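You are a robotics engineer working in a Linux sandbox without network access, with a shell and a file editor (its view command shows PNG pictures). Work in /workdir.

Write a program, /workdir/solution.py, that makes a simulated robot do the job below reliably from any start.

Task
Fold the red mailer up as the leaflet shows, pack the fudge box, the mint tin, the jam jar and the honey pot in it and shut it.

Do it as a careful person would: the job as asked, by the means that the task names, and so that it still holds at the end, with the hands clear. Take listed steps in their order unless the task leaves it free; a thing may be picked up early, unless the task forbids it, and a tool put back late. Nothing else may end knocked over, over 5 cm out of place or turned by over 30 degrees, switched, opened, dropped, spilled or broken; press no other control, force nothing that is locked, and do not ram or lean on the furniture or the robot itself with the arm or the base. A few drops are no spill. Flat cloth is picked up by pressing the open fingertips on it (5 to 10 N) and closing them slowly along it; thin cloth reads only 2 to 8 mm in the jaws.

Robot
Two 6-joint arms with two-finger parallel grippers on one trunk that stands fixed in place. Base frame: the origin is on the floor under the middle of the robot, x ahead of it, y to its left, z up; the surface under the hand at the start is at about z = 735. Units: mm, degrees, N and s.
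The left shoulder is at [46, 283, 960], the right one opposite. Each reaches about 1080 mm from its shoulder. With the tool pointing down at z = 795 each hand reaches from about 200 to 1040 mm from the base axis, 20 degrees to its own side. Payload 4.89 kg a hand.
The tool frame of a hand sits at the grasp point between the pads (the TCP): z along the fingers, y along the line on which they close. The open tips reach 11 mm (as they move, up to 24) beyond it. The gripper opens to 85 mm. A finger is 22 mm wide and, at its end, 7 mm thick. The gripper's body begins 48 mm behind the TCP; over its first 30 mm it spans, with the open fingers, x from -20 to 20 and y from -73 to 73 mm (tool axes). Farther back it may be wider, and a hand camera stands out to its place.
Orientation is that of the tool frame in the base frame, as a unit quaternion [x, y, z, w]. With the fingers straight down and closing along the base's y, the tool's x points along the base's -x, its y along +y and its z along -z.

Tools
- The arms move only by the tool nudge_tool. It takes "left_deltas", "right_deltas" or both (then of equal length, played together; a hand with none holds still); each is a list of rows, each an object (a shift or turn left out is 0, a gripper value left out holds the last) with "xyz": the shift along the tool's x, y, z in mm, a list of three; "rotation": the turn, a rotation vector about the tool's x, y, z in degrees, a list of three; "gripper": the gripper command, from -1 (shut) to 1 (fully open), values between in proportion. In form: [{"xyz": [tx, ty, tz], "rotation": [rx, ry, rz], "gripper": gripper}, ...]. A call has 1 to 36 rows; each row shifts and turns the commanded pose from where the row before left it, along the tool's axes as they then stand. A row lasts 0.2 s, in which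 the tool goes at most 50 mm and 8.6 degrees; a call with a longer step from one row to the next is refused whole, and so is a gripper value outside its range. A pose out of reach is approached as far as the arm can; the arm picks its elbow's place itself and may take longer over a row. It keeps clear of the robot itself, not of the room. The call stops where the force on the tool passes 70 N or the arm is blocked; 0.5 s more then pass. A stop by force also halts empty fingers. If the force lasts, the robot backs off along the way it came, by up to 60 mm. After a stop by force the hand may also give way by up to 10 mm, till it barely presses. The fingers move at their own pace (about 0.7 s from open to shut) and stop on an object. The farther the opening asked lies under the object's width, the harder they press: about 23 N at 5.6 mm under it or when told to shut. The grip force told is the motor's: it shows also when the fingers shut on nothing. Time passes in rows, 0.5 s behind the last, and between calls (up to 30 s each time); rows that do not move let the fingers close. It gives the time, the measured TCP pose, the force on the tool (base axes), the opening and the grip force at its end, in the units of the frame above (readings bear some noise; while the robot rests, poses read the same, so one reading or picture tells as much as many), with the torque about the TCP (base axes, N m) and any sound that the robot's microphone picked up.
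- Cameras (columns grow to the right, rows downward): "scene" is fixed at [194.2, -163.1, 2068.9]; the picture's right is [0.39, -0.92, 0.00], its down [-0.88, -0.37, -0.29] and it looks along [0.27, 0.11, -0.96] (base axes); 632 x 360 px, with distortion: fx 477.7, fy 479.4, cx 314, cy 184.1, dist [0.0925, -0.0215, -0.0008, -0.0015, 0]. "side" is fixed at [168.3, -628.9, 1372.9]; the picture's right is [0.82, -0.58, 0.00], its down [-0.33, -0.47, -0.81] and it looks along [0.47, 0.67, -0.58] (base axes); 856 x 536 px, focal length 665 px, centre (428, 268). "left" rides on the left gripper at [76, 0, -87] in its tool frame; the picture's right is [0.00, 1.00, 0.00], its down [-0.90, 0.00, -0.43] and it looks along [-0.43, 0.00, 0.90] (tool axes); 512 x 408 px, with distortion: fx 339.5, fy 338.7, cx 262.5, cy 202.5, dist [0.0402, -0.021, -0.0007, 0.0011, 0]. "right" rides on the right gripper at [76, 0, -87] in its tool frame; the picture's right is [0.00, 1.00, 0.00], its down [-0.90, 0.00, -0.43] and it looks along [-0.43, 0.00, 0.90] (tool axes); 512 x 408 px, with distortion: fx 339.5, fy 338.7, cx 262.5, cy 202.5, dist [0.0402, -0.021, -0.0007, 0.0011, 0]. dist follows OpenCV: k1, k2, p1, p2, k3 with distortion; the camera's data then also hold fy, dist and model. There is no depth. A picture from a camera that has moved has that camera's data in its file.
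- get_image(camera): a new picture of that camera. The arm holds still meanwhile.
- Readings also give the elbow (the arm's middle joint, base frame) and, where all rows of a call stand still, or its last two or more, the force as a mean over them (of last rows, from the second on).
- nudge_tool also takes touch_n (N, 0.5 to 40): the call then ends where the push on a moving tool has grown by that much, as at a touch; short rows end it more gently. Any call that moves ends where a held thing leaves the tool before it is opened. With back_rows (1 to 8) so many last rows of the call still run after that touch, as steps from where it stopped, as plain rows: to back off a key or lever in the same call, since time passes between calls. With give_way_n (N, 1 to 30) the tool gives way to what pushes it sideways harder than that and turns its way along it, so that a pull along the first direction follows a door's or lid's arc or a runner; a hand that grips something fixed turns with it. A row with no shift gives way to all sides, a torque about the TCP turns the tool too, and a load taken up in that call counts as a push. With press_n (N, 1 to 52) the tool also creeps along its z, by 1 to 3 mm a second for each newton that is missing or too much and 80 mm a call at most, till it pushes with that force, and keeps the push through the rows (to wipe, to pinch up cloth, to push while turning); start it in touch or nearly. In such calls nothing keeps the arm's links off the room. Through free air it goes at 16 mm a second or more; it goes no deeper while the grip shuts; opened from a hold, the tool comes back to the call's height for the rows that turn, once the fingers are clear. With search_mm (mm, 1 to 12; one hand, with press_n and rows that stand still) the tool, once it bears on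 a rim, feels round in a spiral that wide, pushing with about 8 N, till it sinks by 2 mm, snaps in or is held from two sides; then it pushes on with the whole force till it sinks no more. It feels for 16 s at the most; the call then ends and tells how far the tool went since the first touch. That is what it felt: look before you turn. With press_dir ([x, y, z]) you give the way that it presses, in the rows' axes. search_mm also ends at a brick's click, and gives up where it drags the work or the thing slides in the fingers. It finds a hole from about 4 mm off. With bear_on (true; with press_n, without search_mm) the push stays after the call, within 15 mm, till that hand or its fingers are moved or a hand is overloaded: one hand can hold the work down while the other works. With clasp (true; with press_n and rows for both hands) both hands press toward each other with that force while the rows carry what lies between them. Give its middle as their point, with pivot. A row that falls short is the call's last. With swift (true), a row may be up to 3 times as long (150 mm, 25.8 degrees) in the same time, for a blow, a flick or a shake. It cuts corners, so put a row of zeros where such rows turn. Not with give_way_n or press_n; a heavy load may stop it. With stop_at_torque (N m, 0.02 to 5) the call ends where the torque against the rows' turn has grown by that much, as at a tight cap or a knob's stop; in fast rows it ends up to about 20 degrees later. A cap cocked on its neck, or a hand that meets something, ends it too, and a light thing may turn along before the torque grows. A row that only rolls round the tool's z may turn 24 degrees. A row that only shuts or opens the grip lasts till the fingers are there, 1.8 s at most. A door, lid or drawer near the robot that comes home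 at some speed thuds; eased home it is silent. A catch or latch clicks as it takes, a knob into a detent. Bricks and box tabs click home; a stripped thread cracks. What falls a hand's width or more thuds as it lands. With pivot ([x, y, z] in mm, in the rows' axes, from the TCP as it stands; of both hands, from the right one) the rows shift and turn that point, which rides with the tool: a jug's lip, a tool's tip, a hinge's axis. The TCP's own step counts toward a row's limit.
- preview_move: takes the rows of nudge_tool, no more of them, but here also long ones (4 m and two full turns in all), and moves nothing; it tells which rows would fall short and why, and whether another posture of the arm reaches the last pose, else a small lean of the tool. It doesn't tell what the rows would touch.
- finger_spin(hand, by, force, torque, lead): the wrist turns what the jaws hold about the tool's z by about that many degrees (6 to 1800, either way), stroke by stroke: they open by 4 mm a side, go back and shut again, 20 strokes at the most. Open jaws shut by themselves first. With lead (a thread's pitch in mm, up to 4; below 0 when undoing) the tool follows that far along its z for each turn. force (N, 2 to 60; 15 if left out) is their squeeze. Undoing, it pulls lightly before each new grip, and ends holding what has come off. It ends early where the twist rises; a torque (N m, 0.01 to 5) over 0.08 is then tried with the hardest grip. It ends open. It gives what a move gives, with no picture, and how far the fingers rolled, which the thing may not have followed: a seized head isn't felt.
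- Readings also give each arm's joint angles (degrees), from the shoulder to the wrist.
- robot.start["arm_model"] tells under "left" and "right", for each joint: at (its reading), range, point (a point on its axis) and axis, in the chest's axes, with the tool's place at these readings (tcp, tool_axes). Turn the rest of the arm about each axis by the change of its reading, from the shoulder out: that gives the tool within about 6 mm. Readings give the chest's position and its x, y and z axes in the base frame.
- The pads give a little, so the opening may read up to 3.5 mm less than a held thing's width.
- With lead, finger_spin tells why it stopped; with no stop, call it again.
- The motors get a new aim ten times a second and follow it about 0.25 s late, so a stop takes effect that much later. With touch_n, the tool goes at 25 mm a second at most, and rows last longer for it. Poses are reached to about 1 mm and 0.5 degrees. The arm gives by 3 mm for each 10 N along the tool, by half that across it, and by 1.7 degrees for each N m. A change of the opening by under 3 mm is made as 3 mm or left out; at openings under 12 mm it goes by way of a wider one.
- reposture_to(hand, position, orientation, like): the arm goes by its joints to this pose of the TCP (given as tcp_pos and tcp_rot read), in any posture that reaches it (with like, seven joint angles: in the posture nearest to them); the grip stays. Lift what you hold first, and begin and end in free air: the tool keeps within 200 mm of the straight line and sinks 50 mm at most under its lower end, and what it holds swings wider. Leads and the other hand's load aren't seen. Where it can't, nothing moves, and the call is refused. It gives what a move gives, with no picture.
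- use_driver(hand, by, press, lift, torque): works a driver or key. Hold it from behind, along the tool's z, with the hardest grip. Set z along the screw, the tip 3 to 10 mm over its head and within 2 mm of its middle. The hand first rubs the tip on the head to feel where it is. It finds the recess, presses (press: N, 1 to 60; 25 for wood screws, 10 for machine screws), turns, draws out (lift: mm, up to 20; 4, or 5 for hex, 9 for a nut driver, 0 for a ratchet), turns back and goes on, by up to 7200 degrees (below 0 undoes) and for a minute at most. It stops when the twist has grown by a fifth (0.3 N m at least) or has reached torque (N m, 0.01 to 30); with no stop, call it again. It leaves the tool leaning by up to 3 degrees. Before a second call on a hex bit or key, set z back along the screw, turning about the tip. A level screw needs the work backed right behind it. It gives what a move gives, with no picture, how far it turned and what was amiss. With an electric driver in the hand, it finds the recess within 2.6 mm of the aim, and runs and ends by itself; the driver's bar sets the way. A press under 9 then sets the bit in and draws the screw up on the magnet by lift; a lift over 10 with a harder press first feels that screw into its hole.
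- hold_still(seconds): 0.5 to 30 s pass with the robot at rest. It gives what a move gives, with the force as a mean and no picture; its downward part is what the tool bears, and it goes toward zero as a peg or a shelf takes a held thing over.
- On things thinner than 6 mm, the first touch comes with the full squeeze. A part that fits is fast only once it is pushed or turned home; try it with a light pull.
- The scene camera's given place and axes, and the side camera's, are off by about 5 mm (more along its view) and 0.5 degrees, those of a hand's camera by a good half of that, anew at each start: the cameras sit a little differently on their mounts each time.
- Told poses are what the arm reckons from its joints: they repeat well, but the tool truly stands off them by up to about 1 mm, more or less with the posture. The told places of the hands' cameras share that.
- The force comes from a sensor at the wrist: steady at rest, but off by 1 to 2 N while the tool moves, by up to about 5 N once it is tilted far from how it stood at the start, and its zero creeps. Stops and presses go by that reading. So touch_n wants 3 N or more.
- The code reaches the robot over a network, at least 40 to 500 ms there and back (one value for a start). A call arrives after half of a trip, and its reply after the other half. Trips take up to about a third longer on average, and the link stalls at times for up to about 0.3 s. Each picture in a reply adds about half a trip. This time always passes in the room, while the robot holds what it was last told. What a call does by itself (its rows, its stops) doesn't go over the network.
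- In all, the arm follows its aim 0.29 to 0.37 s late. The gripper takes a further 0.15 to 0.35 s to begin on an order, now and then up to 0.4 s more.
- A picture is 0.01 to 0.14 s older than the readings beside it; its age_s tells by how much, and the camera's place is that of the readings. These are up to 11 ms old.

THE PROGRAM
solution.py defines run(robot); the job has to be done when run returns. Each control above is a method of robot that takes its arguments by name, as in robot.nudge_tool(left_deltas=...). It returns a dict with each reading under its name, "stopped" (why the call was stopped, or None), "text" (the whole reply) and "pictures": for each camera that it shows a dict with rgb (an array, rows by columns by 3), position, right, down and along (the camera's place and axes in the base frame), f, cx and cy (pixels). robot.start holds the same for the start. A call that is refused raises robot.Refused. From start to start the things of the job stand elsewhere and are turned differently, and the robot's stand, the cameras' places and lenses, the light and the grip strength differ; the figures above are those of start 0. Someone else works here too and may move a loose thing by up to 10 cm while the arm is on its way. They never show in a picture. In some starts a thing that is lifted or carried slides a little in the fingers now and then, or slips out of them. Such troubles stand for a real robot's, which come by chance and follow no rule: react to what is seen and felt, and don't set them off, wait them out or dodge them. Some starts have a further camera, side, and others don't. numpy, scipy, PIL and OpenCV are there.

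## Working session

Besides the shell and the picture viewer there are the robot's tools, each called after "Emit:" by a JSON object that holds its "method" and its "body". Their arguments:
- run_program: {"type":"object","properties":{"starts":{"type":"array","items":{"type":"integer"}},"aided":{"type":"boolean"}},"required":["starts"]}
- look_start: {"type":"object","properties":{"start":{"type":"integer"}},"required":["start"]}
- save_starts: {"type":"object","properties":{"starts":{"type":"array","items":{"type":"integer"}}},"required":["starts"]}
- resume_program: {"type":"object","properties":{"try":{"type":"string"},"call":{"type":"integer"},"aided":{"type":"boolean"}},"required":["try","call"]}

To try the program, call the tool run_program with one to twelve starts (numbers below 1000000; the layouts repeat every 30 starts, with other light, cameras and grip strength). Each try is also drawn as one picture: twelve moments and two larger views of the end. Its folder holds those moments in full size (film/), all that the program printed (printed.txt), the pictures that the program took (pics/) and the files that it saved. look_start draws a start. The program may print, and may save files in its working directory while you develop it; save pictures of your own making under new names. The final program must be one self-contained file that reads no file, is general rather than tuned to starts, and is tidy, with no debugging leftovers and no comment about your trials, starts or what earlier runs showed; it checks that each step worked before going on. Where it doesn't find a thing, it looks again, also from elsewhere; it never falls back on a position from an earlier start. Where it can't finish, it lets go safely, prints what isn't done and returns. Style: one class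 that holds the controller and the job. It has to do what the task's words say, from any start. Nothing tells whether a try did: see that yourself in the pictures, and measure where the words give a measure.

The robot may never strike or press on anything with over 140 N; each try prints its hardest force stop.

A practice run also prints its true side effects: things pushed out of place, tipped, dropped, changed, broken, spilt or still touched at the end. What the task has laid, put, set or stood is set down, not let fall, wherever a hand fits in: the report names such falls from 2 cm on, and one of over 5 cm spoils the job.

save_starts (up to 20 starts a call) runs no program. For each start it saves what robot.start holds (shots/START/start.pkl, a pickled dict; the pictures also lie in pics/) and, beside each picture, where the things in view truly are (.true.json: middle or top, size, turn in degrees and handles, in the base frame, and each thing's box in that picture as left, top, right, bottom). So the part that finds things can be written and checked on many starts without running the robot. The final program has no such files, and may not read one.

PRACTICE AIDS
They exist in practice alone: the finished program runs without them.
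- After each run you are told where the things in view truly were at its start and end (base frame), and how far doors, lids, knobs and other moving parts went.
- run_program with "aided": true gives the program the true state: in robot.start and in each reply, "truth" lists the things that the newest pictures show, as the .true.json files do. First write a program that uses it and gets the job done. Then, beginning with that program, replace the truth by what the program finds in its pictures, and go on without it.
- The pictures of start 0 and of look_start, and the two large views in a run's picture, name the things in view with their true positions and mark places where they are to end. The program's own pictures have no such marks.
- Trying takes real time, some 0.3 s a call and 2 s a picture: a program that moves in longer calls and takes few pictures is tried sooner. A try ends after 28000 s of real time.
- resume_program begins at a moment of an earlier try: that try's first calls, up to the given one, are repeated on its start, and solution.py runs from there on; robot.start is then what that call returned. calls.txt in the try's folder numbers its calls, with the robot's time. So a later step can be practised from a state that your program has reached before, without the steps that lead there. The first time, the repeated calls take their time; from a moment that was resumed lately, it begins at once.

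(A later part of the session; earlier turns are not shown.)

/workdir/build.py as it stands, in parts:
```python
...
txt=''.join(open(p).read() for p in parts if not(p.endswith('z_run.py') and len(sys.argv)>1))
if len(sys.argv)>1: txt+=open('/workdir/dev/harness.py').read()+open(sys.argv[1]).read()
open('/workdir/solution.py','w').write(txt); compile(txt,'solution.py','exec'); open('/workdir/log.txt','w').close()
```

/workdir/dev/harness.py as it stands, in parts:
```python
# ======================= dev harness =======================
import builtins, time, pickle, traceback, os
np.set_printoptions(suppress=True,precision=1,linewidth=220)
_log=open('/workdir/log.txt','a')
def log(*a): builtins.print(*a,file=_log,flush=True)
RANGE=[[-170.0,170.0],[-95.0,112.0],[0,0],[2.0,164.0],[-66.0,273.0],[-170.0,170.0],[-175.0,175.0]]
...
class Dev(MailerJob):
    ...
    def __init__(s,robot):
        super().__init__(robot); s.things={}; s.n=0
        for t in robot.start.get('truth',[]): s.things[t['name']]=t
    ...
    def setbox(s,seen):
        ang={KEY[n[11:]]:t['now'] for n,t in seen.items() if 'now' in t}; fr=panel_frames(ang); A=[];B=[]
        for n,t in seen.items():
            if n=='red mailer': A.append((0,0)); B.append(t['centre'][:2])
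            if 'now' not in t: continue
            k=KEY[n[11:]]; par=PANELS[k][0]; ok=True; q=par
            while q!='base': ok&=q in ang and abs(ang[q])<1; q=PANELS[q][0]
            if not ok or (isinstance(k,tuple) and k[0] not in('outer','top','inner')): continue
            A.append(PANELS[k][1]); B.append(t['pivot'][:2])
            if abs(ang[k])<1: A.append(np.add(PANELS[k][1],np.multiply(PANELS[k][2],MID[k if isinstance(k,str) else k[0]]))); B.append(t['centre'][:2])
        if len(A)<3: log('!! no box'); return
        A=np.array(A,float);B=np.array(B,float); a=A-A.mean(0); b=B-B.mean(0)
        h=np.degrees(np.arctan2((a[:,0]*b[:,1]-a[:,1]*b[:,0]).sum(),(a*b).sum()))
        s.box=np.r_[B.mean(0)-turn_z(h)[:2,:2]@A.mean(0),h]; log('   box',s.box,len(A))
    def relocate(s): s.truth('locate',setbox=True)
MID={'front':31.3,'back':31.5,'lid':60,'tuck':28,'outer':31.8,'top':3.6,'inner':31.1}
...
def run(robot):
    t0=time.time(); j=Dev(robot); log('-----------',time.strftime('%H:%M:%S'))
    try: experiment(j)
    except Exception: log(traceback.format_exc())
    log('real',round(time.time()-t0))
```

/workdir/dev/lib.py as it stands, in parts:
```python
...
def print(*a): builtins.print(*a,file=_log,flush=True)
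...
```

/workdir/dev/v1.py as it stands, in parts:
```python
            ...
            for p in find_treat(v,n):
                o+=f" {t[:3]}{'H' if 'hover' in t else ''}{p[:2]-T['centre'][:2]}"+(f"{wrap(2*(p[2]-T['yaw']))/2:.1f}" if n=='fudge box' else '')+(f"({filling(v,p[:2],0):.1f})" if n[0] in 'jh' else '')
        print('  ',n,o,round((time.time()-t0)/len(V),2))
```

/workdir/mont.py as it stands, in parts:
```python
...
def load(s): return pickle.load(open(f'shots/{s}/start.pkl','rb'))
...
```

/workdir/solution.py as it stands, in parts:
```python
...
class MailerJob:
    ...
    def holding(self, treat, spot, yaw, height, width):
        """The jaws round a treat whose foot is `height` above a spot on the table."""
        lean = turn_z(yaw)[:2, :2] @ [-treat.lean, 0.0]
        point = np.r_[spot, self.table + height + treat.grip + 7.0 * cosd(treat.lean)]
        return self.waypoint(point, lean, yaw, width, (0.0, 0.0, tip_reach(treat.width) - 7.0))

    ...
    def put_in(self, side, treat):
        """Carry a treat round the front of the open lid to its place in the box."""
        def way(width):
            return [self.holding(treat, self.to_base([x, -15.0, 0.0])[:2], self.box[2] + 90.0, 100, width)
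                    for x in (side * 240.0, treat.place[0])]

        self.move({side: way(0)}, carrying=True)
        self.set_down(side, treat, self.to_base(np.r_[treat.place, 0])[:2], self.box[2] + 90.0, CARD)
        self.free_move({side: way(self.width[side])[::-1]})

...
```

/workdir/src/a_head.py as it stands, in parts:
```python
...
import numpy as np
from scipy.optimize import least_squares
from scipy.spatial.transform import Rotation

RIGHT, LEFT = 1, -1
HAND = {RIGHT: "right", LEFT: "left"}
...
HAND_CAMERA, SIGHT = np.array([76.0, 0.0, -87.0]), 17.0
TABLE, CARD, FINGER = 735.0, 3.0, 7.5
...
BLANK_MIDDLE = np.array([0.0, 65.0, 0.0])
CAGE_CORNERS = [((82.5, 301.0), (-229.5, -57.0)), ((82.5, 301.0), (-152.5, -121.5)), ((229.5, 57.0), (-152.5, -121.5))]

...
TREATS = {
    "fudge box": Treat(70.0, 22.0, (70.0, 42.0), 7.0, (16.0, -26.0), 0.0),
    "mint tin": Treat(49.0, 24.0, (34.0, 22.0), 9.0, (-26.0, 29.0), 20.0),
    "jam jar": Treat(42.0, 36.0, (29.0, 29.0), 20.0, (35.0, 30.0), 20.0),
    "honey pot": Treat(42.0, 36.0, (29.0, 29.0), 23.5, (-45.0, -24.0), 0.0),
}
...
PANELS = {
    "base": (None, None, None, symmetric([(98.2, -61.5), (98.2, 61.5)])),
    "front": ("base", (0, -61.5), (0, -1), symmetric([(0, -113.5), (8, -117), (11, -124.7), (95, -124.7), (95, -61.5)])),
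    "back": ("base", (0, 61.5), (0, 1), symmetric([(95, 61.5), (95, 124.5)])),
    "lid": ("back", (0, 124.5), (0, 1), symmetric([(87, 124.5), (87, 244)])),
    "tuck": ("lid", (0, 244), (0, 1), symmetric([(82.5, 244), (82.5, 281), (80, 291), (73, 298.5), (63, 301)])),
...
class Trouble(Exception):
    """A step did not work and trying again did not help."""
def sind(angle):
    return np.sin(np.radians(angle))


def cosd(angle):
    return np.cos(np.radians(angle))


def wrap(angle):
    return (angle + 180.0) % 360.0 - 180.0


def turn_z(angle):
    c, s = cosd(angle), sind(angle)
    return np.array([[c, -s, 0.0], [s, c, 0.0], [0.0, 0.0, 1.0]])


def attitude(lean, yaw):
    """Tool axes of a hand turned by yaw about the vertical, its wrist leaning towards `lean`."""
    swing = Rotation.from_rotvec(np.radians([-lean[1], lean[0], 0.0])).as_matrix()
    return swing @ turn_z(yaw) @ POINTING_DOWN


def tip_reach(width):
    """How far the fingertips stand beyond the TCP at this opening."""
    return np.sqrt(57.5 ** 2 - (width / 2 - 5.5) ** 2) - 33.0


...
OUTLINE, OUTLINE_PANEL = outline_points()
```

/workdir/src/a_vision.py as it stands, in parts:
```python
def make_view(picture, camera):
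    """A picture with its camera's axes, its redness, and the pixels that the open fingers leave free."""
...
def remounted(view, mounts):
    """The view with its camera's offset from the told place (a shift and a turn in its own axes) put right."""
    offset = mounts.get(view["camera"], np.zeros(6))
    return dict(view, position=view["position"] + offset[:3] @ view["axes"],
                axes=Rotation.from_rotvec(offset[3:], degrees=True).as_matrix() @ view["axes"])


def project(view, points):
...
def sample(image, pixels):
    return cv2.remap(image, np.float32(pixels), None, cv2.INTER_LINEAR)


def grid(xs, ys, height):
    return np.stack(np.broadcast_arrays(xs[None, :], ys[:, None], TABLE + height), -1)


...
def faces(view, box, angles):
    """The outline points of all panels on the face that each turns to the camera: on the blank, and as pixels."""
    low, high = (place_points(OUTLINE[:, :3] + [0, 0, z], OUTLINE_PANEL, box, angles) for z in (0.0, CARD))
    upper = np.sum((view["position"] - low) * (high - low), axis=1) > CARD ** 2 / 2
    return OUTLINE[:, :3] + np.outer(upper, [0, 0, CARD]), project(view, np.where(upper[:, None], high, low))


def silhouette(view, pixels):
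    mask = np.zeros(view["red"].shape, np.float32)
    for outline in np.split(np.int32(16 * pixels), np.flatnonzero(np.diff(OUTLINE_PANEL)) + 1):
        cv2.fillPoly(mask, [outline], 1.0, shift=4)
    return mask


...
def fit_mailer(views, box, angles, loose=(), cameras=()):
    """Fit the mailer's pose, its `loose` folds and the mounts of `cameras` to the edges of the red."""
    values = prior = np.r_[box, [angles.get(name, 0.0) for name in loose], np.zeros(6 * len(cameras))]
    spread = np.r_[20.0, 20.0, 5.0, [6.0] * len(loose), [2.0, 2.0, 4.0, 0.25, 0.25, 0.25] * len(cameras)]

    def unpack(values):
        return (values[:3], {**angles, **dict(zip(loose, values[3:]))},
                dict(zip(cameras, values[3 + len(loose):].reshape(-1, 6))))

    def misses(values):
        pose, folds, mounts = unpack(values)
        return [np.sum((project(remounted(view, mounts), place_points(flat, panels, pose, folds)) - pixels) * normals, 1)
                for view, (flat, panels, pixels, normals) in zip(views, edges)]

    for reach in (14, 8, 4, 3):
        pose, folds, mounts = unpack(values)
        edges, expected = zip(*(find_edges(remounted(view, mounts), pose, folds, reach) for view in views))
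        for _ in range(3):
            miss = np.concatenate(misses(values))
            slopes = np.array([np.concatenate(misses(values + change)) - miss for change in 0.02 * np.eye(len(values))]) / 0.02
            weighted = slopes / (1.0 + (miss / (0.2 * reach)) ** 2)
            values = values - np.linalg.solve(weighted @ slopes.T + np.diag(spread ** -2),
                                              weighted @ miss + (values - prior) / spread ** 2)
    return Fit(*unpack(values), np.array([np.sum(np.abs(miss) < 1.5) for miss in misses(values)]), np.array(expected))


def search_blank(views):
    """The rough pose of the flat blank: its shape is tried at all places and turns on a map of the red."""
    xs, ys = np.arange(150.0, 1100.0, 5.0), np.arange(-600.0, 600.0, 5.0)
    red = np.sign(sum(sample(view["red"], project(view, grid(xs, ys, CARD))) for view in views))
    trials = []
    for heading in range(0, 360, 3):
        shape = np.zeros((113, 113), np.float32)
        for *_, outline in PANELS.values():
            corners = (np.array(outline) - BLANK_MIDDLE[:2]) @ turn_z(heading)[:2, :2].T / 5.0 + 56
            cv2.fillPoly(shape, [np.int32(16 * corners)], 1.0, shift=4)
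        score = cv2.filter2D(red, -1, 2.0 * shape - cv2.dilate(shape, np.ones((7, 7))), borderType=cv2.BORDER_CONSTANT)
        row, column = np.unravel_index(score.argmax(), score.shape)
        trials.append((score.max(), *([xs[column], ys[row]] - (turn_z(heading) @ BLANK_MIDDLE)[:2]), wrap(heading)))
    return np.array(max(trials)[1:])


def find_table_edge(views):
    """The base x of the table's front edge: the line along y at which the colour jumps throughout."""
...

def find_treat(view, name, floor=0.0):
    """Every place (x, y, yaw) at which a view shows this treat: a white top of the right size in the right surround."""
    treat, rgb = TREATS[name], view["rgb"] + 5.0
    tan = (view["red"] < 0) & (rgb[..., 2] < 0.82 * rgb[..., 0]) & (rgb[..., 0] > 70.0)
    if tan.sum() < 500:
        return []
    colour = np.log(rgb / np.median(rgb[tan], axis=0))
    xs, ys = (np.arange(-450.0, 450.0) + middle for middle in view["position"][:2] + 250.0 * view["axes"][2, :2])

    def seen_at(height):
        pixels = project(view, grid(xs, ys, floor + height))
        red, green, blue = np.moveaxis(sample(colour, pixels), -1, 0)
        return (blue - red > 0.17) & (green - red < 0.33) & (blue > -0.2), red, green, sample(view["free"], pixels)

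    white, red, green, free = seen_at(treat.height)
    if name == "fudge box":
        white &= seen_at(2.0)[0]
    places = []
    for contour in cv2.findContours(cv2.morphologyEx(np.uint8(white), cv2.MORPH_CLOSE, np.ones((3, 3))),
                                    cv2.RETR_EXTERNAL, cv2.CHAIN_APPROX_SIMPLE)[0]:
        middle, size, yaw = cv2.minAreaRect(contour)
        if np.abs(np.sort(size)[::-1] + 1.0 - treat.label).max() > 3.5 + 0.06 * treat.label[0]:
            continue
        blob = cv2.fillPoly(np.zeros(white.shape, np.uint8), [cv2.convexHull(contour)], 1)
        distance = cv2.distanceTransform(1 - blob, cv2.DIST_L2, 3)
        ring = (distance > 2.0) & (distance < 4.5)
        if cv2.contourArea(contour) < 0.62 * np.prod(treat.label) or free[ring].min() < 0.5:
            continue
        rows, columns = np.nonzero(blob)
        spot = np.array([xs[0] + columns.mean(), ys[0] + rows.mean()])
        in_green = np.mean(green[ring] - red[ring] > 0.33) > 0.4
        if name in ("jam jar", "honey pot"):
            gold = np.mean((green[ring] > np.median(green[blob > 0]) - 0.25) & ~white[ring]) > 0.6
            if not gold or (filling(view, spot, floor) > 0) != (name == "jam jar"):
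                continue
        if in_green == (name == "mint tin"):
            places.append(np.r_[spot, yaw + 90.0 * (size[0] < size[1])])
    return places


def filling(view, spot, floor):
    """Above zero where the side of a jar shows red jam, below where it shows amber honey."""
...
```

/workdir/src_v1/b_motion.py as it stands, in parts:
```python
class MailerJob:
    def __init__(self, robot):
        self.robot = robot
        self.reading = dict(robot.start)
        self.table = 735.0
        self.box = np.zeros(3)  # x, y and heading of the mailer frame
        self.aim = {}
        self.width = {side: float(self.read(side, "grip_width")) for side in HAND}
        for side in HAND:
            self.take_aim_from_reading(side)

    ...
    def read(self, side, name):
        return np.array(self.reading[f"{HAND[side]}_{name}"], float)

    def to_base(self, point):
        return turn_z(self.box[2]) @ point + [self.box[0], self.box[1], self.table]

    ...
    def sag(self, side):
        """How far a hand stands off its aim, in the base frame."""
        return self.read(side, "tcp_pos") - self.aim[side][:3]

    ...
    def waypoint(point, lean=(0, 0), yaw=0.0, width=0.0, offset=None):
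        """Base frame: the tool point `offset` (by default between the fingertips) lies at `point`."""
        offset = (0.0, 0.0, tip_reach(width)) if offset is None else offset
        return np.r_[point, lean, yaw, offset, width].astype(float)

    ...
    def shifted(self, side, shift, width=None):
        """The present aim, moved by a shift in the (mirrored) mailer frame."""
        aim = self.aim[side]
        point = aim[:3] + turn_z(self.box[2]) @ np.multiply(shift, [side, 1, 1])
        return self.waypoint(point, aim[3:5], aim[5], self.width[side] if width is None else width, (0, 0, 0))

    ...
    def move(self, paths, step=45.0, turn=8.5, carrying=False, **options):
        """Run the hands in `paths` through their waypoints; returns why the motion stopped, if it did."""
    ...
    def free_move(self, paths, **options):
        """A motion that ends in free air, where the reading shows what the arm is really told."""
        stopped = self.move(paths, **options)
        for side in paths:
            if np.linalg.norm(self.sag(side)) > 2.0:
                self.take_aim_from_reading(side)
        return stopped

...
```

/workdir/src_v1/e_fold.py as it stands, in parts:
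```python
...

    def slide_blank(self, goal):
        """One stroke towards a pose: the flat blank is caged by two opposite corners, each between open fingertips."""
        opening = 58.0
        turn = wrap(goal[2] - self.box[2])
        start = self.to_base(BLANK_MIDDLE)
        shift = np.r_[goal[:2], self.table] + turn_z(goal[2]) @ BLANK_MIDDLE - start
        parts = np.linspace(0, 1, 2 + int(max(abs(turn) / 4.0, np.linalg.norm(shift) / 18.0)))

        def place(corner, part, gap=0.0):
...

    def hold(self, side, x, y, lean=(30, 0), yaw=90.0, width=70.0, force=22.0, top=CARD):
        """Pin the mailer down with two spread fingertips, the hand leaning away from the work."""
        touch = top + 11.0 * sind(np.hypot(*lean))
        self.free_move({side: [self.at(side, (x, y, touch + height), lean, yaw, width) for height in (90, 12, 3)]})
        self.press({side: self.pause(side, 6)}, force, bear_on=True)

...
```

```bash
cd /workdir; cat > dev/v4.py <<'E'
import pickle,sys,time,numpy as np,cv2
exec(open('/workdir/src/a_head.py').read()+open('/workdir/src/a_vision.py').read())
np.set_printoptions(suppress=True,precision=2,linewidth=220)
for st in (2,4,12,18):
    d=pickle.load(open(f'runs/058_start{st}/data.pkl','rb'))
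    V=[(t,make_view(p,c)) for t,c,p in d['meta'] if c in('left','right')]
    f=fit_mailer([v for t,v in V if t in('cal','far','near')],d['box'],{},cameras=('left','right'))
    for n in list(TREATS)[1:]:
        c=d['things'][n]['centre']
        for tag in ('near',n+' hover'):
            v=[remounted(v,f.mounts) for t,v in V if t==tag and v['camera']==('left' if c[1]>0 else 'right')][0]
            rgb=v['rgb']+5; tan=(v["red"] < 0) & (rgb[..., 2] < 0.82 * rgb[..., 0]) & (rgb[..., 0] > 70.0); col=np.log(rgb/np.median(rgb[tan],0))
            a=np.arange(0,360,10.); o=''
            for r in ((5,23) if n=='mint tin' else (5,17)):
                P=np.stack([c[0]+r*cosd(a),c[1]+r*sind(a),0*a+735+TREATS[n].height],-1)[None]
                k=np.median(sample(col,project(v,P))[0],0); o+=f' r{r}: b-r {k[2]-k[0]:.2f} g-r {k[1]-k[0]:.2f} g {k[1]:.2f} b {k[2]:.2f}'
            if n!='mint tin':
                tw=np.degrees(np.arctan2(*(v["position"][:2] - c[:2])[::-1])) + np.arange(-60.0, 61.0, 6.0)
                S=np.stack(np.broadcast_arrays(c[0] + 20.0 * cosd(tw), c[1] + 20.0 * sind(tw),735+np.arange(4.0, 33.0, 4.0)[:, None]), -1)
                o+=str(np.median(sample(col,project(v,S))@[1,-2,1],axis=1))
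            print(st,n[:4],tag[-4:],o)
E
python3 dev/v4.py
```

```text
2 mint near  r5: b-r 0.38 g-r 0.15 g 0.49 b 0.72 r23: b-r 0.27 g-r 0.31 g 0.03 b -0.01
2 mint over  r5: b-r 0.39 g-r 0.17 g 0.42 b 0.64 r23: b-r 0.54 g-r 0.49 g -0.10 b -0.05
2 jam  near  r5: b-r 0.37 g-r 0.17 g 0.64 b 0.84 r17: b-r 0.03 g-r 0.10 g 0.47 b 0.40[ 0.    0.01  0.09  0.18  0.25  0.2   0.01 -0.12]
2 jam  over  r5: b-r 0.39 g-r 0.18 g 0.62 b 0.83 r17: b-r 0.03 g-r 0.12 g 0.50 b 0.41[-0.04 -0.03  0.03  0.16  0.42  0.49  0.48 -0.11]
2 hone near  r5: b-r 0.36 g-r 0.16 g 0.69 b 0.89 r17: b-r 0.02 g-r 0.10 g 0.51 b 0.43[-0.09 -0.12 -0.15 -0.19 -0.23 -0.26 -0.31 -0.31]
2 hone over  r5: b-r 0.37 g-r 0.18 g 0.58 b 0.77 r17: b-r -0.09 g-r 0.09 g 0.44 b 0.26[-0.06 -0.06 -0.11 -0.21 -0.39 -0.53 -0.6  -0.54]
4 mint near  r5: b-r 0.41 g-r 0.19 g 0.53 b 0.76 r23: b-r 0.33 g-r 0.36 g -0.04 b -0.07
4 mint over  r5: b-r 0.42 g-r 0.21 g 0.58 b 0.79 r23: b-r 0.53 g-r 0.53 g 0.00 b 0.00
4 jam  near  r5: b-r 0.40 g-r 0.20 g 0.77 b 0.98 r17: b-r 0.09 g-r 0.13 g 0.67 b 0.63[ 0.02  0.03  0.06  0.07  0.12  0.14  0.09 -0.07]
4 jam  over  r5: b-r 0.43 g-r 0.22 g 0.65 b 0.87 r17: b-r 0.00 g-r 0.14 g 0.49 b 0.36[-0.03 -0.02 -0.   -0.    0.03  0.55  0.54 -0.06]
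4 hone near  r5: b-r 0.38 g-r 0.20 g 0.68 b 0.86 r17: b-r 0.04 g-r 0.12 g 0.48 b 0.40[-0.01 -0.   -0.01 -0.04 -0.11 -0.25 -0.37 -0.48]
4 hone over  r5: b-r 0.40 g-r 0.20 g 0.55 b 0.75 r17: b-r -0.11 g-r 0.09 g 0.37 b 0.17[-0.04 -0.07 -0.14 -0.21 -0.33 -0.48 -0.53 -0.45]
12 mint near  r5: b-r 0.42 g-r 0.19 g 0.51 b 0.74 r23: b-r 0.34 g-r 0.34 g -0.03 b -0.03
12 mint over  r5: b-r 0.43 g-r 0.20 g 0.53 b 0.75 r23: b-r 0.50 g-r 0.48 g 0.01 b 0.02
12 jam  near  r5: b-r 0.45 g-r 0.20 g 0.65 b 0.89 r17: b-r 0.15 g-r 0.13 g 0.47 b 0.48[ 0.03  0.05  0.08  0.11  0.2   0.25  0.   -0.15]
12 jam  over  r5: b-r 0.44 g-r 0.21 g 0.63 b 0.86 r17: b-r 0.04 g-r 0.13 g 0.49 b 0.39[-0.02  0.03  0.11  0.26  0.55  0.56  0.17 -0.42]
12 hone near  r5: b-r 0.41 g-r 0.19 g 0.65 b 0.87 r17: b-r 0.06 g-r 0.10 g 0.47 b 0.43[-0.08 -0.15 -0.25 -0.35 -0.4  -0.41 -0.38 -0.29]
12 hone over  r5: b-r 0.40 g-r 0.19 g 0.52 b 0.72 r17: b-r -0.03 g-r 0.08 g 0.30 b 0.18[-0.08 -0.15 -0.33 -0.5  -0.54 -0.53 -0.49 -0.38]
18 mint near  r5: b-r 0.36 g-r 0.16 g 0.40 b 0.60 r23: b-r 0.18 g-r 0.19 g 0.01 b 0.00
18 mint over  r5: b-r 0.37 g-r 0.16 g 0.40 b 0.60 r23: b-r 0.43 g-r 0.41 g 0.03 b 0.05
18 jam  near  r5: b-r 0.40 g-r 0.17 g 0.54 b 0.77 r17: b-r 0.27 g-r 0.14 g 0.47 b 0.60[ 0.02  0.02  0.04  0.04  0.04  0.03 -0.01 -0.05]
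18 jam  over  r5: b-r 0.38 g-r 0.16 g 0.43 b 0.64 r17: b-r 0.12 g-r 0.12 g 0.34 b 0.34[ 0.01  0.05  0.16  0.32  0.54  0.53  0.15 -0.38]
18 hone near  r5: b-r 0.37 g-r 0.17 g 0.50 b 0.70 r17: b-r 0.10 g-r 0.11 g 0.37 b 0.36[ 0.03 -0.   -0.04 -0.11 -0.18 -0.24 -0.23 -0.13]
18 hone over  r5: b-r 0.36 g-r 0.17 g 0.43 b 0.63 r17: b-r 0.05 g-r 0.11 g 0.33 b 0.27[ 0.01  0.02 -0.   -0.15 -0.47 -0.52 -0.41 -0.34]
```

```bash
cd /workdir; python3 - <<'E'
p='/workdir/src/a_vision.py'; s=open(p).read()
i=s.index("def find_treat(")
s=s[:i]+'''def find_treat(view, name, floor=0.0):
    """Every place (x, y, yaw) at which a view shows this treat: a white top of the right size in the right surround."""
    treat, rgb = TREATS[name], view["rgb"] + 5.0
    tan = (view["red"] < 0) & (rgb[..., 2] < 0.82 * rgb[..., 0]) & (rgb[..., 0] > 70.0)
    if tan.sum() < 500:
        return []
    colour = np.log(rgb / np.median(rgb[tan], axis=0))
    xs, ys = (np.arange(-450.0, 450.0) + middle for middle in view["position"][:2] + 250.0 * view["axes"][2, :2])
    pixels = project(view, grid(xs, ys, floor + treat.height))
    red, green, blue = np.moveaxis(sample(colour, pixels), -1, 0)
    if name == "fudge box":
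        # Its sides are white too: the footprint is what looks white both at its top and near its foot.
        foot = sample(colour, project(view, grid(xs, ys, floor + 5.0)))
        white = (blue - red > 0.17) & (blue > -0.5) & (foot[..., 2] - foot[..., 0] > 0.17)
    else:
        white = (blue - red > 0.25) & (blue > np.maximum(cv2.dilate(blue, np.ones((21, 21))) - 0.3, -0.3))
    free = sample(view["free"], pixels)
    places = []
    for contour in cv2.findContours(cv2.morphologyEx(np.uint8(white), cv2.MORPH_CLOSE, np.ones((3, 3))),
                                    cv2.RETR_EXTERNAL, cv2.CHAIN_APPROX_SIMPLE)[0]:
        _, size, yaw = cv2.minAreaRect(contour)
        hull = cv2.convexHull(contour)
        if np.abs(np.sort(size)[::-1] + 1.0 - treat.label).max() > 7.0 or cv2.contourArea(hull) < 0.72 * np.prod(size):
            continue
        blob = cv2.fillPoly(np.zeros(white.shape, np.uint8), [hull], 1)
        distance = cv2.distanceTransform(1 - blob, cv2.DIST_L2, 3)
        ring, surround = (distance > 2.0) & (distance < 5.0), (distance > 16.0) & (distance < 20.0)
        rows, columns = np.nonzero(blob)
        spot = np.array([xs[0] + columns.mean(), ys[0] + rows.mean()])
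        if free[ring].min() < 0.5 or np.mean(blue[surround] - red[surround] > 0.2) > 0.5:
            continue
        if (np.median(green[ring] - red[ring]) > 0.22) != (name == "mint tin"):
            continue
        if name in ("fudge box", "mint tin") or shows_jam(view, colour, spot, floor) == (name == "jam jar"):
            places.append(np.r_[spot, yaw + 90.0 * (size[0] < size[1])])
    return places


def shows_jam(view, colour, spot, floor):
    """Whether the side of a jar is dark red rather than amber."""
    towards = np.degrees(np.arctan2(*(view["position"][:2] - spot)[::-1])) + np.arange(-60.0, 61.0, 6.0)
    side = np.stack(np.broadcast_arrays(spot[0] + 20.0 * cosd(towards), spot[1] + 20.0 * sind(towards),
                                        TABLE + floor + np.arange(17.0, 27.0)[:, None]), -1)
    return bool(np.mean(sample(colour, project(view, side)) @ [1.0, -2.0, 1.0]) > -0.03)


'''
open(p,'w').write(s)
p='dev/v1.py'; s=open(p).read()
s=s.replace('''+(f"({filling(v,p[:2],0):.1f})" if n[0] in 'jh' else '')''','')
open(p,'w').write(s)
E
python3 dev/v1.py
```

```text
2 [ 0.4 -1.1  0.1] 0.9981401115933044
   fudge box  far[ 1.7 -1.1]-0.9 nea[ 4.4 -0.4]-0.1 fud[ 1.1 -0.6]-0.2 fudH[ 1.8 -0.6]-0.4 0.14
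   mint tin  nea[ 0.4 -0.7] min[ 0.4 -0.8] minH[ 0.5 -0.6] 0.09
   jam jar  nea[ 0.3 -1.7] cal[ 0.4 -0.9] jam[ 1.2 -1.5] jamH[ 1.2 -1.5] hon[ 1.  -1.3] honH[ 1.4 -1.2] 0.09
   honey pot  far[131.7  34.8] nea[-0.8 -2. ] hon[ 1.2 -0.9] honH[ 1.3 -0.8] 0.08
4 [ 0.  -0.1  0. ] 0.9845013477088949
   fudge box  nea[ 0.7 -0.8]-0.6 fud[1.3 0.1]-0.5 fudH[ 1.2 -0.1]-0.5 0.15
   mint tin  far[-0.4 -0.1] nea[-0.1 -0.3] fud[ 1.3 -0. ] min[0.5 0.1] minH[ 1.5 -0.1] 0.08
   jam jar  nea[-0.  -0.9] jam[ 0.9 -0.2] jamH[ 1.3 -0.6] 0.08
   honey pot  nea[ 0.5 -1. ] cal[0.8 2.5] hon[ 1.2 -1. ] honH[ 1.3 -1. ] 0.08
12 [-1.2  0.8 -0. ] 0.9850238257317904
   fudge box  far[-0.  -0.4]0.2 nea[1.4 0.4]-0.1 fud[ 0.8 -0.4]0.1 fudH[ 2.  -0.7]0.2 0.17
   mint tin  far[0.1 1. ] nea[0.3 1.8] cal[0.1 1.4] cal[0.9 0.3] min[0.6 0.3] minH[1.1 0.3] 0.1
   jam jar  far[-1.   0.2] nea[-0.6  0.3] cal[-0.9  2.7] cal[-316.1 -159.9] jam[-1.2  1.1] jamH[-1.2  0.7] hon[-0.8  0.7] 0.09
   honey pot  far[-1.   0.7] nea[-0.9  0.8] cal[-1.1  3.1] hon[-0.9  1.5] honH[-1.   1.7] 0.1
18 [-1.9 -0.1  0.2] 0.9849279161205766
   fudge box  nea[-0.2  0.8]-0.4 fud[ 0.6 -1.5]-0.7 fudH[ 1.9 -2.3]-0.2 cal[ 1.2 -7.2]2.9 cal[ 2.8 -2.3]1.0 0.17
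   mint tin  nea[-1.3  0.3] fud[-0.2 -0.2] min[-0.4 -0.3] minH[ 0.2 -0.2] 0.11
   jam jar  cal[-2.   2.6] cal[-1.8  0.7] jam[-1.3 -0.6] jamH[-0.7 -0.2] 0.1
   honey pot  far[-2.6 -3.1] nea[-3.1 -1.2] cal[-1.  2.] hon[-0.6 -0.3] honH[-0.4 -0.3] 0.08
```

```bash
cd /workdir; python3 - <<'E'
import re
p='src/a_vision.py'; s=open(p).read()
s=s.replace("floor + 5.0","floor + 9.0")
s=s.replace('''def find_treat(view, name, floor=0.0):
    """Every place (x, y, yaw) at which a view shows this treat: a white top of the right size in the right surround."""
    treat, rgb = TREATS[name], view["rgb"] + 5.0
    tan = (view["red"] < 0) & (rgb[..., 2] < 0.82 * rgb[..., 0]) & (rgb[..., 0] > 70.0)
    if tan.sum() < 500:
        return []
    colour = np.log(rgb / np.median(rgb[tan], axis=0))
''','''def relative_colour(view):
    """The logarithm of each pixel's colour, taken against that of the table."""
    rgb = view["rgb"] + 5.0
    tan = (view["red"] < 0) & (rgb[..., 2] < 0.82 * rgb[..., 0]) & (rgb[..., 0] > 70.0)
    return np.log(rgb / np.median(rgb[tan] if tan.any() else rgb.reshape(-1, 3), axis=0))


def find_leaflet(views, edge):
    """The base x at which the free table ends: where a broad band of white begins behind the work."""
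    xs, ys = np.arange(edge + 330.0, edge + 600.0, 2.0), np.arange(-330.0, 331.0, 5.0)
    white = np.zeros((len(ys), len(xs)), bool)
    for view in views:
        pixels = project(view, grid(xs, ys, 0.0))
        red, _, blue = np.moveaxis(sample(relative_colour(view), pixels), -1, 0)
        white |= (blue - red > 0.17) & (blue > -0.1) & (sample(view["free"], pixels) > 0.99)
    return float(xs[np.argmax(np.r_[white.sum(axis=0)[:-1] > 20, True])])


def find_treat(view, name, floor=0.0):
    """Every place (x, y, yaw) at which a view shows this treat: a white top of the right size in the right surround."""
    treat, colour = TREATS[name], relative_colour(view)
''')
s=s.replace('''def search_blank(views):''','''def scan_folds(views, box, angles, loose):
    """Rough fold angles: each loose fold in turn is set to where the model covers the red best."""
    def cover(trial):
        return sum(np.sum(silhouette(view, faces(view, box, trial)[1]) * view["red"]) for view in views)

    expected = angles
    for span in (90.0, 16.0):
        for name in loose:
            trials = np.unique(np.clip(angles[name] + np.linspace(-span, span, 17 if span < 30 else 31), -30.0, 130.0))
            angles = {**angles, name: max(trials, key=lambda angle: cover({**angles, name: angle})
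                                          - 2.0 * abs(angle - expected[name]))}
    return angles


def search_blank(views):''')
open(p,'w').write(s)
for p in ('src/b_motion.py','src/e_fold.py','src/f_pack.py'):
    s=open(p).read(); s=s.replace("        self.table = 735.0\n","").replace("self.table","TABLE"); open(p,'w').write(s)
p='src/b_motion.py'; s=open(p).read()
s=s.replace('''        self.aim = {}
''','''        self.angles = dict.fromkeys(PANELS, 0.0)
        self.edge = self.leaflet = None  # base x of the table's front edge and of the leaflet's foot
        self.spots = {}  # x, y and yaw of the treats that stand on the table
        self.mounts = {}
        self.aim = {}
''')
open(p,'w').write(s)
p='src/e_fold.py'; s=open(p).read()
i=s.index("    def slide_blank"); k=s.index("    def hold(")
s=s[:i]+s[k:]
open(p,'w').write(s)
E
cat > src/d_look.py <<'E'
    # ---------------------------------------------------------------- looking

    def looking(self, spot, yaw, tilt, distance):
        """A hand whose camera sees a spot on the table from `distance`, `tilt` off the vertical, clear of its fingers."""
        lean = turn_z(yaw)[:2, :2] @ [SIGHT - tilt, 0.0]
        offset = HAND_CAMERA + distance * np.array([-sind(SIGHT), 0.0, cosd(SIGHT)])
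        return self.waypoint(np.r_[spot, TABLE] - attitude(lean, yaw) @ offset, lean, yaw, 85, (0, 0, 0))

    def look(self, paths):
        """Run the hands through their waypoints and take a picture with each."""
        self.free_move({side: path + path[-1:] for side, path in paths.items()})
        return [remounted(make_view(self.robot.get_image(camera=HAND[side])["pictures"][HAND[side]], HAND[side]),
                          self.mounts) for side in paths]

    def overview(self, side, x=480.0):
        return self.looking((x, -side * 360.0), 0, np.interp(x, [480, 720], [10, 20]), 520)

    def survey(self):
        """Views of the far and the near half of the table."""
        return [view for x in (720.0, 480.0) for view in self.look({side: [self.overview(side, x)] for side in HAND})]

    def find_things(self):
        """Find the blank, learn from it how the hand cameras really sit, then find the table's limits and the treats."""
        for _ in range(3):
            views = self.survey()
            self.box = fit_mailer(views, search_blank(views), self.angles).box
            middle = self.to_base(BLANK_MIDDLE)[:2]
            for side in HAND:
                for yaw, tilt, distance, aside in CALIBRATION_VIEWS:
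                    views += self.look({side: [self.looking(middle - [0, side * aside], side * yaw, tilt, distance)]})
                self.free_move({side: [self.overview(side)]})
            fit = fit_mailer(views, self.box, self.angles, cameras=list(HAND.values()))
            if fit.confirmed.sum() > 600 and np.all(fit.confirmed > 0.7 * fit.expected - 10):
                break
        else:
            raise Trouble("the flat mailer was not found")
        self.box, self.mounts = fit.box, fit.mounts
        views = [remounted(view, self.mounts) for view in views]
        self.edge = find_table_edge(views[2:4])
        self.leaflet = find_leaflet(views[:4], self.edge)
        self.note_treats(views, TREATS)
        for name in TREATS:
            if name not in self.spots:
                self.seek(name)

    def note_treats(self, views, names):
        """Note each treat at the place on which most views agree; from afar one jar may pass for the other."""
        seen = [(name, place) for name in names for view in views for place in find_treat(view, name)
                if self.edge < place[0] < self.leaflet + 60.0]

        def votes(name, place):
            return sum(1.0 if other == name else 0.4 * (TREATS[other].label == TREATS[name].label)
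                       for other, near in seen if np.hypot(*(near - place)[:2]) < 15.0)

        noted = {}
        for count, name, place in sorted(((votes(name, place), name, place) for name in names for _, place in seen),
                                         key=lambda entry: -entry[0]):
            if count and name not in noted and all(np.hypot(*(place - other)[:2]) > 30.0 for other in noted.values()):
                noted[name] = place
        self.spots.update(noted)

    def side_of(self, spot):
        return LEFT if spot[1] > self.box[1] else RIGHT

    def seek(self, name):
        """See a treat from close by: at its last place, else round about it, else anywhere on the table."""
        last = [self.spots[name][:2]] if name in self.spots else []
        stations = [(spot, distance) for spot in last for distance in (290, 440)] + [
            ((self.edge + x, -side * y), 440) for side in sorted(HAND, key=lambda side: side * sum(spot[1] for spot in last))
            for x, y in ((120, 430), (330, 430), (300, 260), (100, 260))]
        for _ in range(16):
            spot, distance = stations.pop(0)
            side = self.side_of(spot)
            pose = self.looking(spot, 0, 26, distance)
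            places = find_treat(self.look({side: self.over_to(side, pose)})[0], name)
            places = [place for place in places if self.edge < place[0] < self.leaflet + 60.0]
            if places:
                place = min(places, key=lambda place: np.hypot(*(place[:2] - spot)))
                if distance < 300 and np.hypot(*(place[:2] - spot)) < 60.0:
                    self.spots[name] = place
                    return
                stations.insert(0, (place[:2], 290))
            if not stations:
                break
        raise Trouble(f"the {name} was not found")

    def over_to(self, side, pose):
        """Waypoints to a pose that leave a low place upwards."""
        return [self.shifted(side, (0, 0, max(TABLE + 130.0 - self.aim[side][2], 0.0))), pose]

    def side_views(self, middle=None):
        """The mailer, seen by each hand from its own side."""
        middle = self.to_base([0.0, 35.0, 0.0] if middle is None else middle)[:2]
        return self.look({side: [self.looking(middle - [0, side * 70.0], side * 90, 25, 490)] for side in HAND})

    def find_blank(self):
        """Measure the flat blank's pose; where it is not as expected, search the table for it."""
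        for attempt in range(3):
            fit = fit_mailer(self.side_views(BLANK_MIDDLE), self.box, self.angles)
            if fit.confirmed.sum() > max(0.8 * fit.expected.sum(), 150):
                self.box = fit.box
                return
            self.box = search_blank(self.survey())
        raise Trouble("the flat mailer was lost from sight")

E
cat > src/d_slide.py <<'E'
    # ---------------------------------------------------------------- lining the blank up

    def work_place(self):
        """Where the blank is folded: square to the robot, its front wall reaching over the table's edge."""
        return np.array([self.edge + np.interp(self.edge, [400, 490], [105, 85]), np.interp(self.edge, [400, 490], [0, -60]), -90.0])

    def blank_path(self):
        """Poses of the blank on its way to the work place; for a large turn it first goes to where there is room."""
        goal = self.work_place()
        turn = wrap(goal[2] - self.box[2])
        stops = [np.r_[self.to_base(BLANK_MIDDLE)[:2], self.box[2]],
                 np.r_[goal[:2] + (turn_z(goal[2]) @ BLANK_MIDDLE)[:2], self.box[2] + turn]]
        if abs(turn) > 25.0:
            room = [min(self.edge + 215.0, self.leaflet - 270.0), goal[1]]
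            stops[1:1] = [np.r_[room, self.box[2]], np.r_[room, self.box[2] + turn]]
        path = [stops[0]]
        for start, end in zip(stops, stops[1:]):
            path += list(np.linspace(start, end, 2 + int(max(abs(end[2] - start[2]) / 4.0, np.hypot(*(end - start)[:2]) / 18.0)))[1:])
        return [pose - turn_z(pose[2]) @ BLANK_MIDDLE for pose in path]

    def cage_stroke(self, path):
        """The two opposite corners by which the hands can take the blank farthest, and the part of the path they manage."""
        def merit(corners):
            left, right = (np.array([placed(corners[side], pose) for pose in path]) for side in (LEFT, RIGHT))
            slant = np.abs(np.degrees(np.arctan2(*(left - right).T)))
            fine = ((slant < 56) & (np.minimum(left, right)[:, 0] > self.edge + 20)
                    & (np.maximum(left, right)[:, 0] < self.leaflet - 55))
            count = int(np.cumprod(fine).sum())
            return count, -slant[:max(count, 1)].max()

        corners = max(({side: (flip * a[0], a[1]), -side: (flip * b[0], b[1])}
                       for a, b in CAGE_CORNERS for flip in (1, -1) for side in HAND), key=merit)
        return corners, path[:max(merit(corners)[0], 2)]

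    def slide_blank(self):
        """One stroke: the flat blank is caged by two opposite corners, each between open fingertips, and slid along."""
        corners, path = self.cage_stroke(self.blank_path())
        midway = (path[0][2] + path[-1][2]) / 2

        def cage(side, pose, gap, height, width=58.0):
            outward = np.sign(corners[side])
            diagonal = np.degrees(np.arctan2(*outward[::-1])) + midway
            yaw = 30.0 * side + wrap(2 * (diagonal - 30.0 * side)) / 2 + pose[2] - midway
            spot = placed(corners[side] + outward * (gap - 18.0 / np.sqrt(2)), pose)
            return self.waypoint(np.r_[spot, TABLE + height], (0, 0), yaw, width)

        fit = fit_mailer(self.look({side: [cage(side, path[0], 6, 120, 85)] for side in HAND}), self.box, self.angles)
        if fit.confirmed.sum() < 0.6 * fit.expected.sum() or np.hypot(*(fit.box - self.box)[:2]) > 5.0:
            return
        self.free_move({side: [cage(side, path[0], 6, height) for height in (40, 12)] for side in HAND})
        low = {side: -0.7 - self.sag(side)[2] for side in HAND}
        self.move({side: [cage(side, path[0], 6, 3)] + [cage(side, path[0], 6, low[side])] * 2
                   + [cage(side, pose, 1.0, low[side]) for pose in path + path[-1:]] for side in HAND}, step=25.0)
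        self.free_move({side: [cage(side, path[-1], 5, height) for height in (3, 100)] for side in HAND})
        self.box = np.r_[path[-1][:2], wrap(path[-1][2])]

    def room_at(self, spots):
        """How far spots on the table lie from all that the sliding blank and the folding hands will sweep."""
        path, goal = self.blank_path(), self.work_place()
        corners = [(flip * x, y) for pair in CAGE_CORNERS for x, y in pair for flip in (1, -1)]
        card, fingers = (cKDTree(np.concatenate([placed(points, pose) for pose in path])).query(spots)[0]
                         for points in (OUTLINE[:, :2], corners))
        x, y = np.abs((spots - goal[:2]) @ turn_z(goal[2])[:2, :2]).T
        return np.minimum.reduce([card - 20.0, fingers - 45.0, np.maximum(x - 345.0, y - 110.0), x - 225.0])

    def clear_way(self):
        """Set the treats that are in the way aside, the outermost first."""
        for name in sorted(self.spots, key=lambda name: -abs(self.spots[name][1] - self.box[1])):
            if self.room_at(self.spots[name][None, :2])[0] > TREATS[name].width / 2 + 4.0:
                continue
            others = [spot[:2] for other, spot in self.spots.items() if other != name]
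            spots = grid(np.arange(self.edge + 70.0, min(self.edge + 400.0, 820.0), 15.0), np.arange(-500.0, 501.0, 15.0), 0.0)
            spots = spots.reshape(-1, 3)[:, :2]
            room = np.minimum(self.room_at(spots) - 55.0, cKDTree(others).query(spots)[0] - 115.0)
            self.shift_treat(name, spots[np.argmin(np.hypot(*(spots - self.spots[name][:2]).T) - 8.0 * np.minimum(room, 0.0))])

    def line_up_blank(self):
        for _ in range(12):
            self.clear_way()
            views = self.find_blank()
            self.note_treats(views, TREATS)
            off = self.work_place() - self.box
            if abs(off[0]) < 6.0 and abs(off[1]) < 15.0 and abs(wrap(off[2])) < 2.5:
                return
            self.slide_blank()
        raise Trouble("the blank could not be slid to the table's edge")

E
python3 - <<'E'
p='/workdir/src/d_look.py'; s=open(p).read()
s=s.replace('''            fit = fit_mailer(self.side_views(BLANK_MIDDLE), self.box, self.angles)
''','''            views = self.side_views(BLANK_MIDDLE)
            fit = fit_mailer(views, self.box, self.angles)
''').replace('''                self.box = fit.box
                return
''','''                self.box = fit.box
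                return views
''').replace("for attempt in range(3)","for _ in range(3)")
open(p,'w').write(s)
p='/workdir/src/a_head.py'; s=open(p).read()
s=s.replace("from scipy.optimize import least_squares\n","from scipy.spatial import cKDTree\n")
s=s.replace("CAGE_CORNERS =","# The hand's yaw, the tilt and length of its line of sight, and how far to its own side it aims.\nCALIBRATION_VIEWS = [(90, 35, 430, 0), (130, 16, 330, 60), (20, 25, 400, 0), (-50, 16, 260, 110)]\nCAGE_CORNERS =")
s=s.replace('''def attitude(''','''def placed(points, pose):
    """Base-frame x and y of mailer-frame points, the mailer lying at `pose`."""
    return np.asarray(points) @ turn_z(pose[2])[:2, :2].T + pose[:2]


def attitude(''')
open(p,'w').write(s)
E
cat > src/f_pack.py <<'E'

    # ---------------------------------------------------------------- packing

    def holding(self, treat, spot, yaw, height, width):
        """The jaws round a treat whose foot is `height` above a spot on the table."""
        lean = turn_z(yaw)[:2, :2] @ [-treat.lean, 0.0]
        point = np.r_[spot[:2], TABLE + height + treat.grip + 7.0 * cosd(treat.lean)]
        return self.waypoint(point, lean, yaw, width, (0.0, 0.0, tip_reach(treat.width) - 7.0))

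    def holds(self, side, treat):
        return abs(self.read(side, "grip_width") - treat.width + 1.5) < 5.5

    def grasp_yaw(self, name):
        """Along the fudge box; for a round treat, so that the open fingers keep clear of its neighbours."""
        spot = self.spots[name]
        if name == "fudge box":
            return wrap(2 * (spot[2] - 90.0)) / 2

        def room(yaw):
            fingers = placed([(0, 48), (0, -48)], np.r_[spot[:2], yaw])
            return min([70.0] + [np.hypot(*(finger - other[:2])) for finger in fingers
                                 for key, other in self.spots.items() if key != name])

        return max((0.0, 30.0, -30.0, 60.0, -60.0), key=room)

    def pick(self, name):
        """Take a treat off the table, after a last look from just above it; returns the hand and its yaw."""
        treat = TREATS[name]
        for _ in range(5):
            self.seek(name)
            spot, yaw = self.spots[name], self.grasp_yaw(name)
            side = self.side_of(spot)
            view, = self.look({side: [self.holding(treat, spot, yaw, height, 85) for height in (110, 50)]})
            if not any(np.hypot(*(place - spot)[:2]) < 5.0 for place in find_treat(view, name)):
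                continue
            self.move({side: [self.holding(treat, spot, yaw, 34, 85)]})
            if not self.move({side: [self.holding(treat, spot, yaw, 0, 85)]}, touch_n=8.0):
                self.move({side: [self.holding(treat, spot, yaw, 0, 0)] * 3})
                lost = self.move({side: [self.holding(treat, spot, yaw, height, 0) for height in (6, 15)]}, carrying=True)
                if not lost and self.holds(side, treat):
                    return side, yaw
            self.free_move({side: [self.holding(treat, spot, yaw, 2, 85)] * 4 + [self.holding(treat, spot, yaw, 60, 85)]})
        raise Trouble(f"the {name} could not be picked up")

    def carry(self, side, treat, stops):
        """Carry a treat through (spot, yaw, height) stops; tells whether it is still in the fingers."""
        lost = self.move({side: [self.holding(treat, *stop, 0) for stop in stops]}, carrying=True)
        return not lost and self.holds(side, treat)

    def set_down(self, side, treat, spot, yaw, floor):
        self.move({side: [self.holding(treat, spot, yaw, floor - 1.5, 0)]}, step=5.0, carrying=True, touch_n=5.0)
        self.free_move({side: [self.shifted(side, (0, 0, 0), treat.width + 8)] * 2})
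        self.free_move({side: [self.holding(treat, spot, yaw, height, treat.width + 8) for height in (20, 45, 75)]})

    def shift_treat(self, name, goal):
        """Move a treat to another spot on the table."""
        treat = TREATS[name]
        for _ in range(4):
            side, yaw = self.pick(name)
            start = self.spots[name]
            if self.carry(side, treat, [(start, yaw, 48), (goal, 0, 48), (goal, 0, 48), (goal, 0, 15)]):
                self.set_down(side, treat, goal, 0, 0.0)
                self.spots[name] = np.r_[goal, 90.0]
                self.free_move({side: self.over_to(side, self.overview(side))})
                return
            self.spots[name] = np.r_[self.read(side, "tcp_pos")[:2], 0.0]
        raise Trouble(f"the {name} could not be set aside")

    def put_in(self, side, treat):
        """Carry a treat round the front of the open lid to its place in the box."""
        def way(width):
            return [self.holding(treat, self.to_base([x, -15.0, 0.0])[:2], self.box[2] + 90.0, 100, width)
                    for x in (side * 240.0, treat.place[0])]

        self.move({side: way(0)}, carrying=True)
        self.set_down(side, treat, self.to_base(np.r_[treat.place, 0])[:2], self.box[2] + 90.0, CARD)
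        self.free_move({side: way(self.width[side])[::-1]})
E
python3 - <<'E'
p='/workdir/dev/harness.py'; s=open(p).read()
s=s.replace("_log=open('/workdir/log.txt','a')\ndef log(*a): builtins.print(*a,file=_log,flush=True)","_log=open('mylog.txt','w')\ndef log(*a): builtins.print(*a,file=_log,flush=True)")
s=s.replace("    def relocate(s)",'''    def look(s,paths):
        s.free_move({side: path + path[-1:] for side, path in paths.items()}); out=[]; s.seen={}
        for side in paths:
            r=s.robot.get_image(camera=HAND[side]); p=r['pictures'][HAND[side]]
            for t in r.get('truth',[]): s.things[t['name']]=t; s.seen[t['name']]=t
            out.append(remounted(make_view(p,HAND[side]),s.mounts)); s.n+=1
            s.shots.append(dict(n=s.n,t=s.reading['t'],who=[f.function for f in inspect.stack()[1:5]],camera=HAND[side],pic=p,box=s.box.copy(),angles=dict(s.angles),mounts=s.mounts,truth=r.get('truth',[])))
        return out
    def truebox(s):
        keep=s.box; q=s.quiet; s.quiet=True; s.setbox(s.seen); s.quiet=q; b=s.box; s.box=keep; return b
    def relocate(s)''')
s=s.replace("s.things={}; s.n=0","s.things={}; s.n=0; s.shots=[]; s.seen={}; s.quiet=False").replace("import builtins,","import inspect, builtins,")
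s=s.replace("; log('   box',s.box,len(A))","\n        if not s.quiet: log('   box',s.box,len(A))").replace("if len(A)<3: log('!! no box'); return","if len(A)<3: return")
s=s.replace("    log('real',round(time.time()-t0))","    log('real',round(time.time()-t0),'robot',round(j.reading['t'])); pickle.dump(j.shots,open('shots.pkl','wb'))")
open(p,'w').write(s)
E
cat > dev/x6.py <<'E'
def experiment(j):
    j.verbose=False
    j.find_things()
    L=j.things.get('leaflet',{})
    log('edge',j.edge,'leaflet',j.leaflet,L.get('centre'),L.get('yaw'),'box',j.box,'true',j.things['red mailer']['centre'],j.things['red mailer']['yaw'])
    log({n[:4]:(j.spots[n][:2].round().tolist(),(j.spots[n][:2]-j.things[n]['centre'][:2]).round().tolist()) for n in TREATS})
    pickle.dump(dict(edge=j.edge,leaflet=j.leaflet,box=j.box,spots=j.spots,mounts=j.mounts,things=j.things),open('state.pkl','wb'))
E
cat > lg.sh <<'E'
#!/bin/bash
# lg.sh RUN [grep args]: show the logs of a run
for d in $(ls -dv runs/$1_start*); do echo "## ${d#runs/}"; grep -v '^-----' $d/mylog.txt | ${2:-cat}; done
E
chmod +x lg.sh; python3 build.py dev/x6.py
```

```text
(no output)
```

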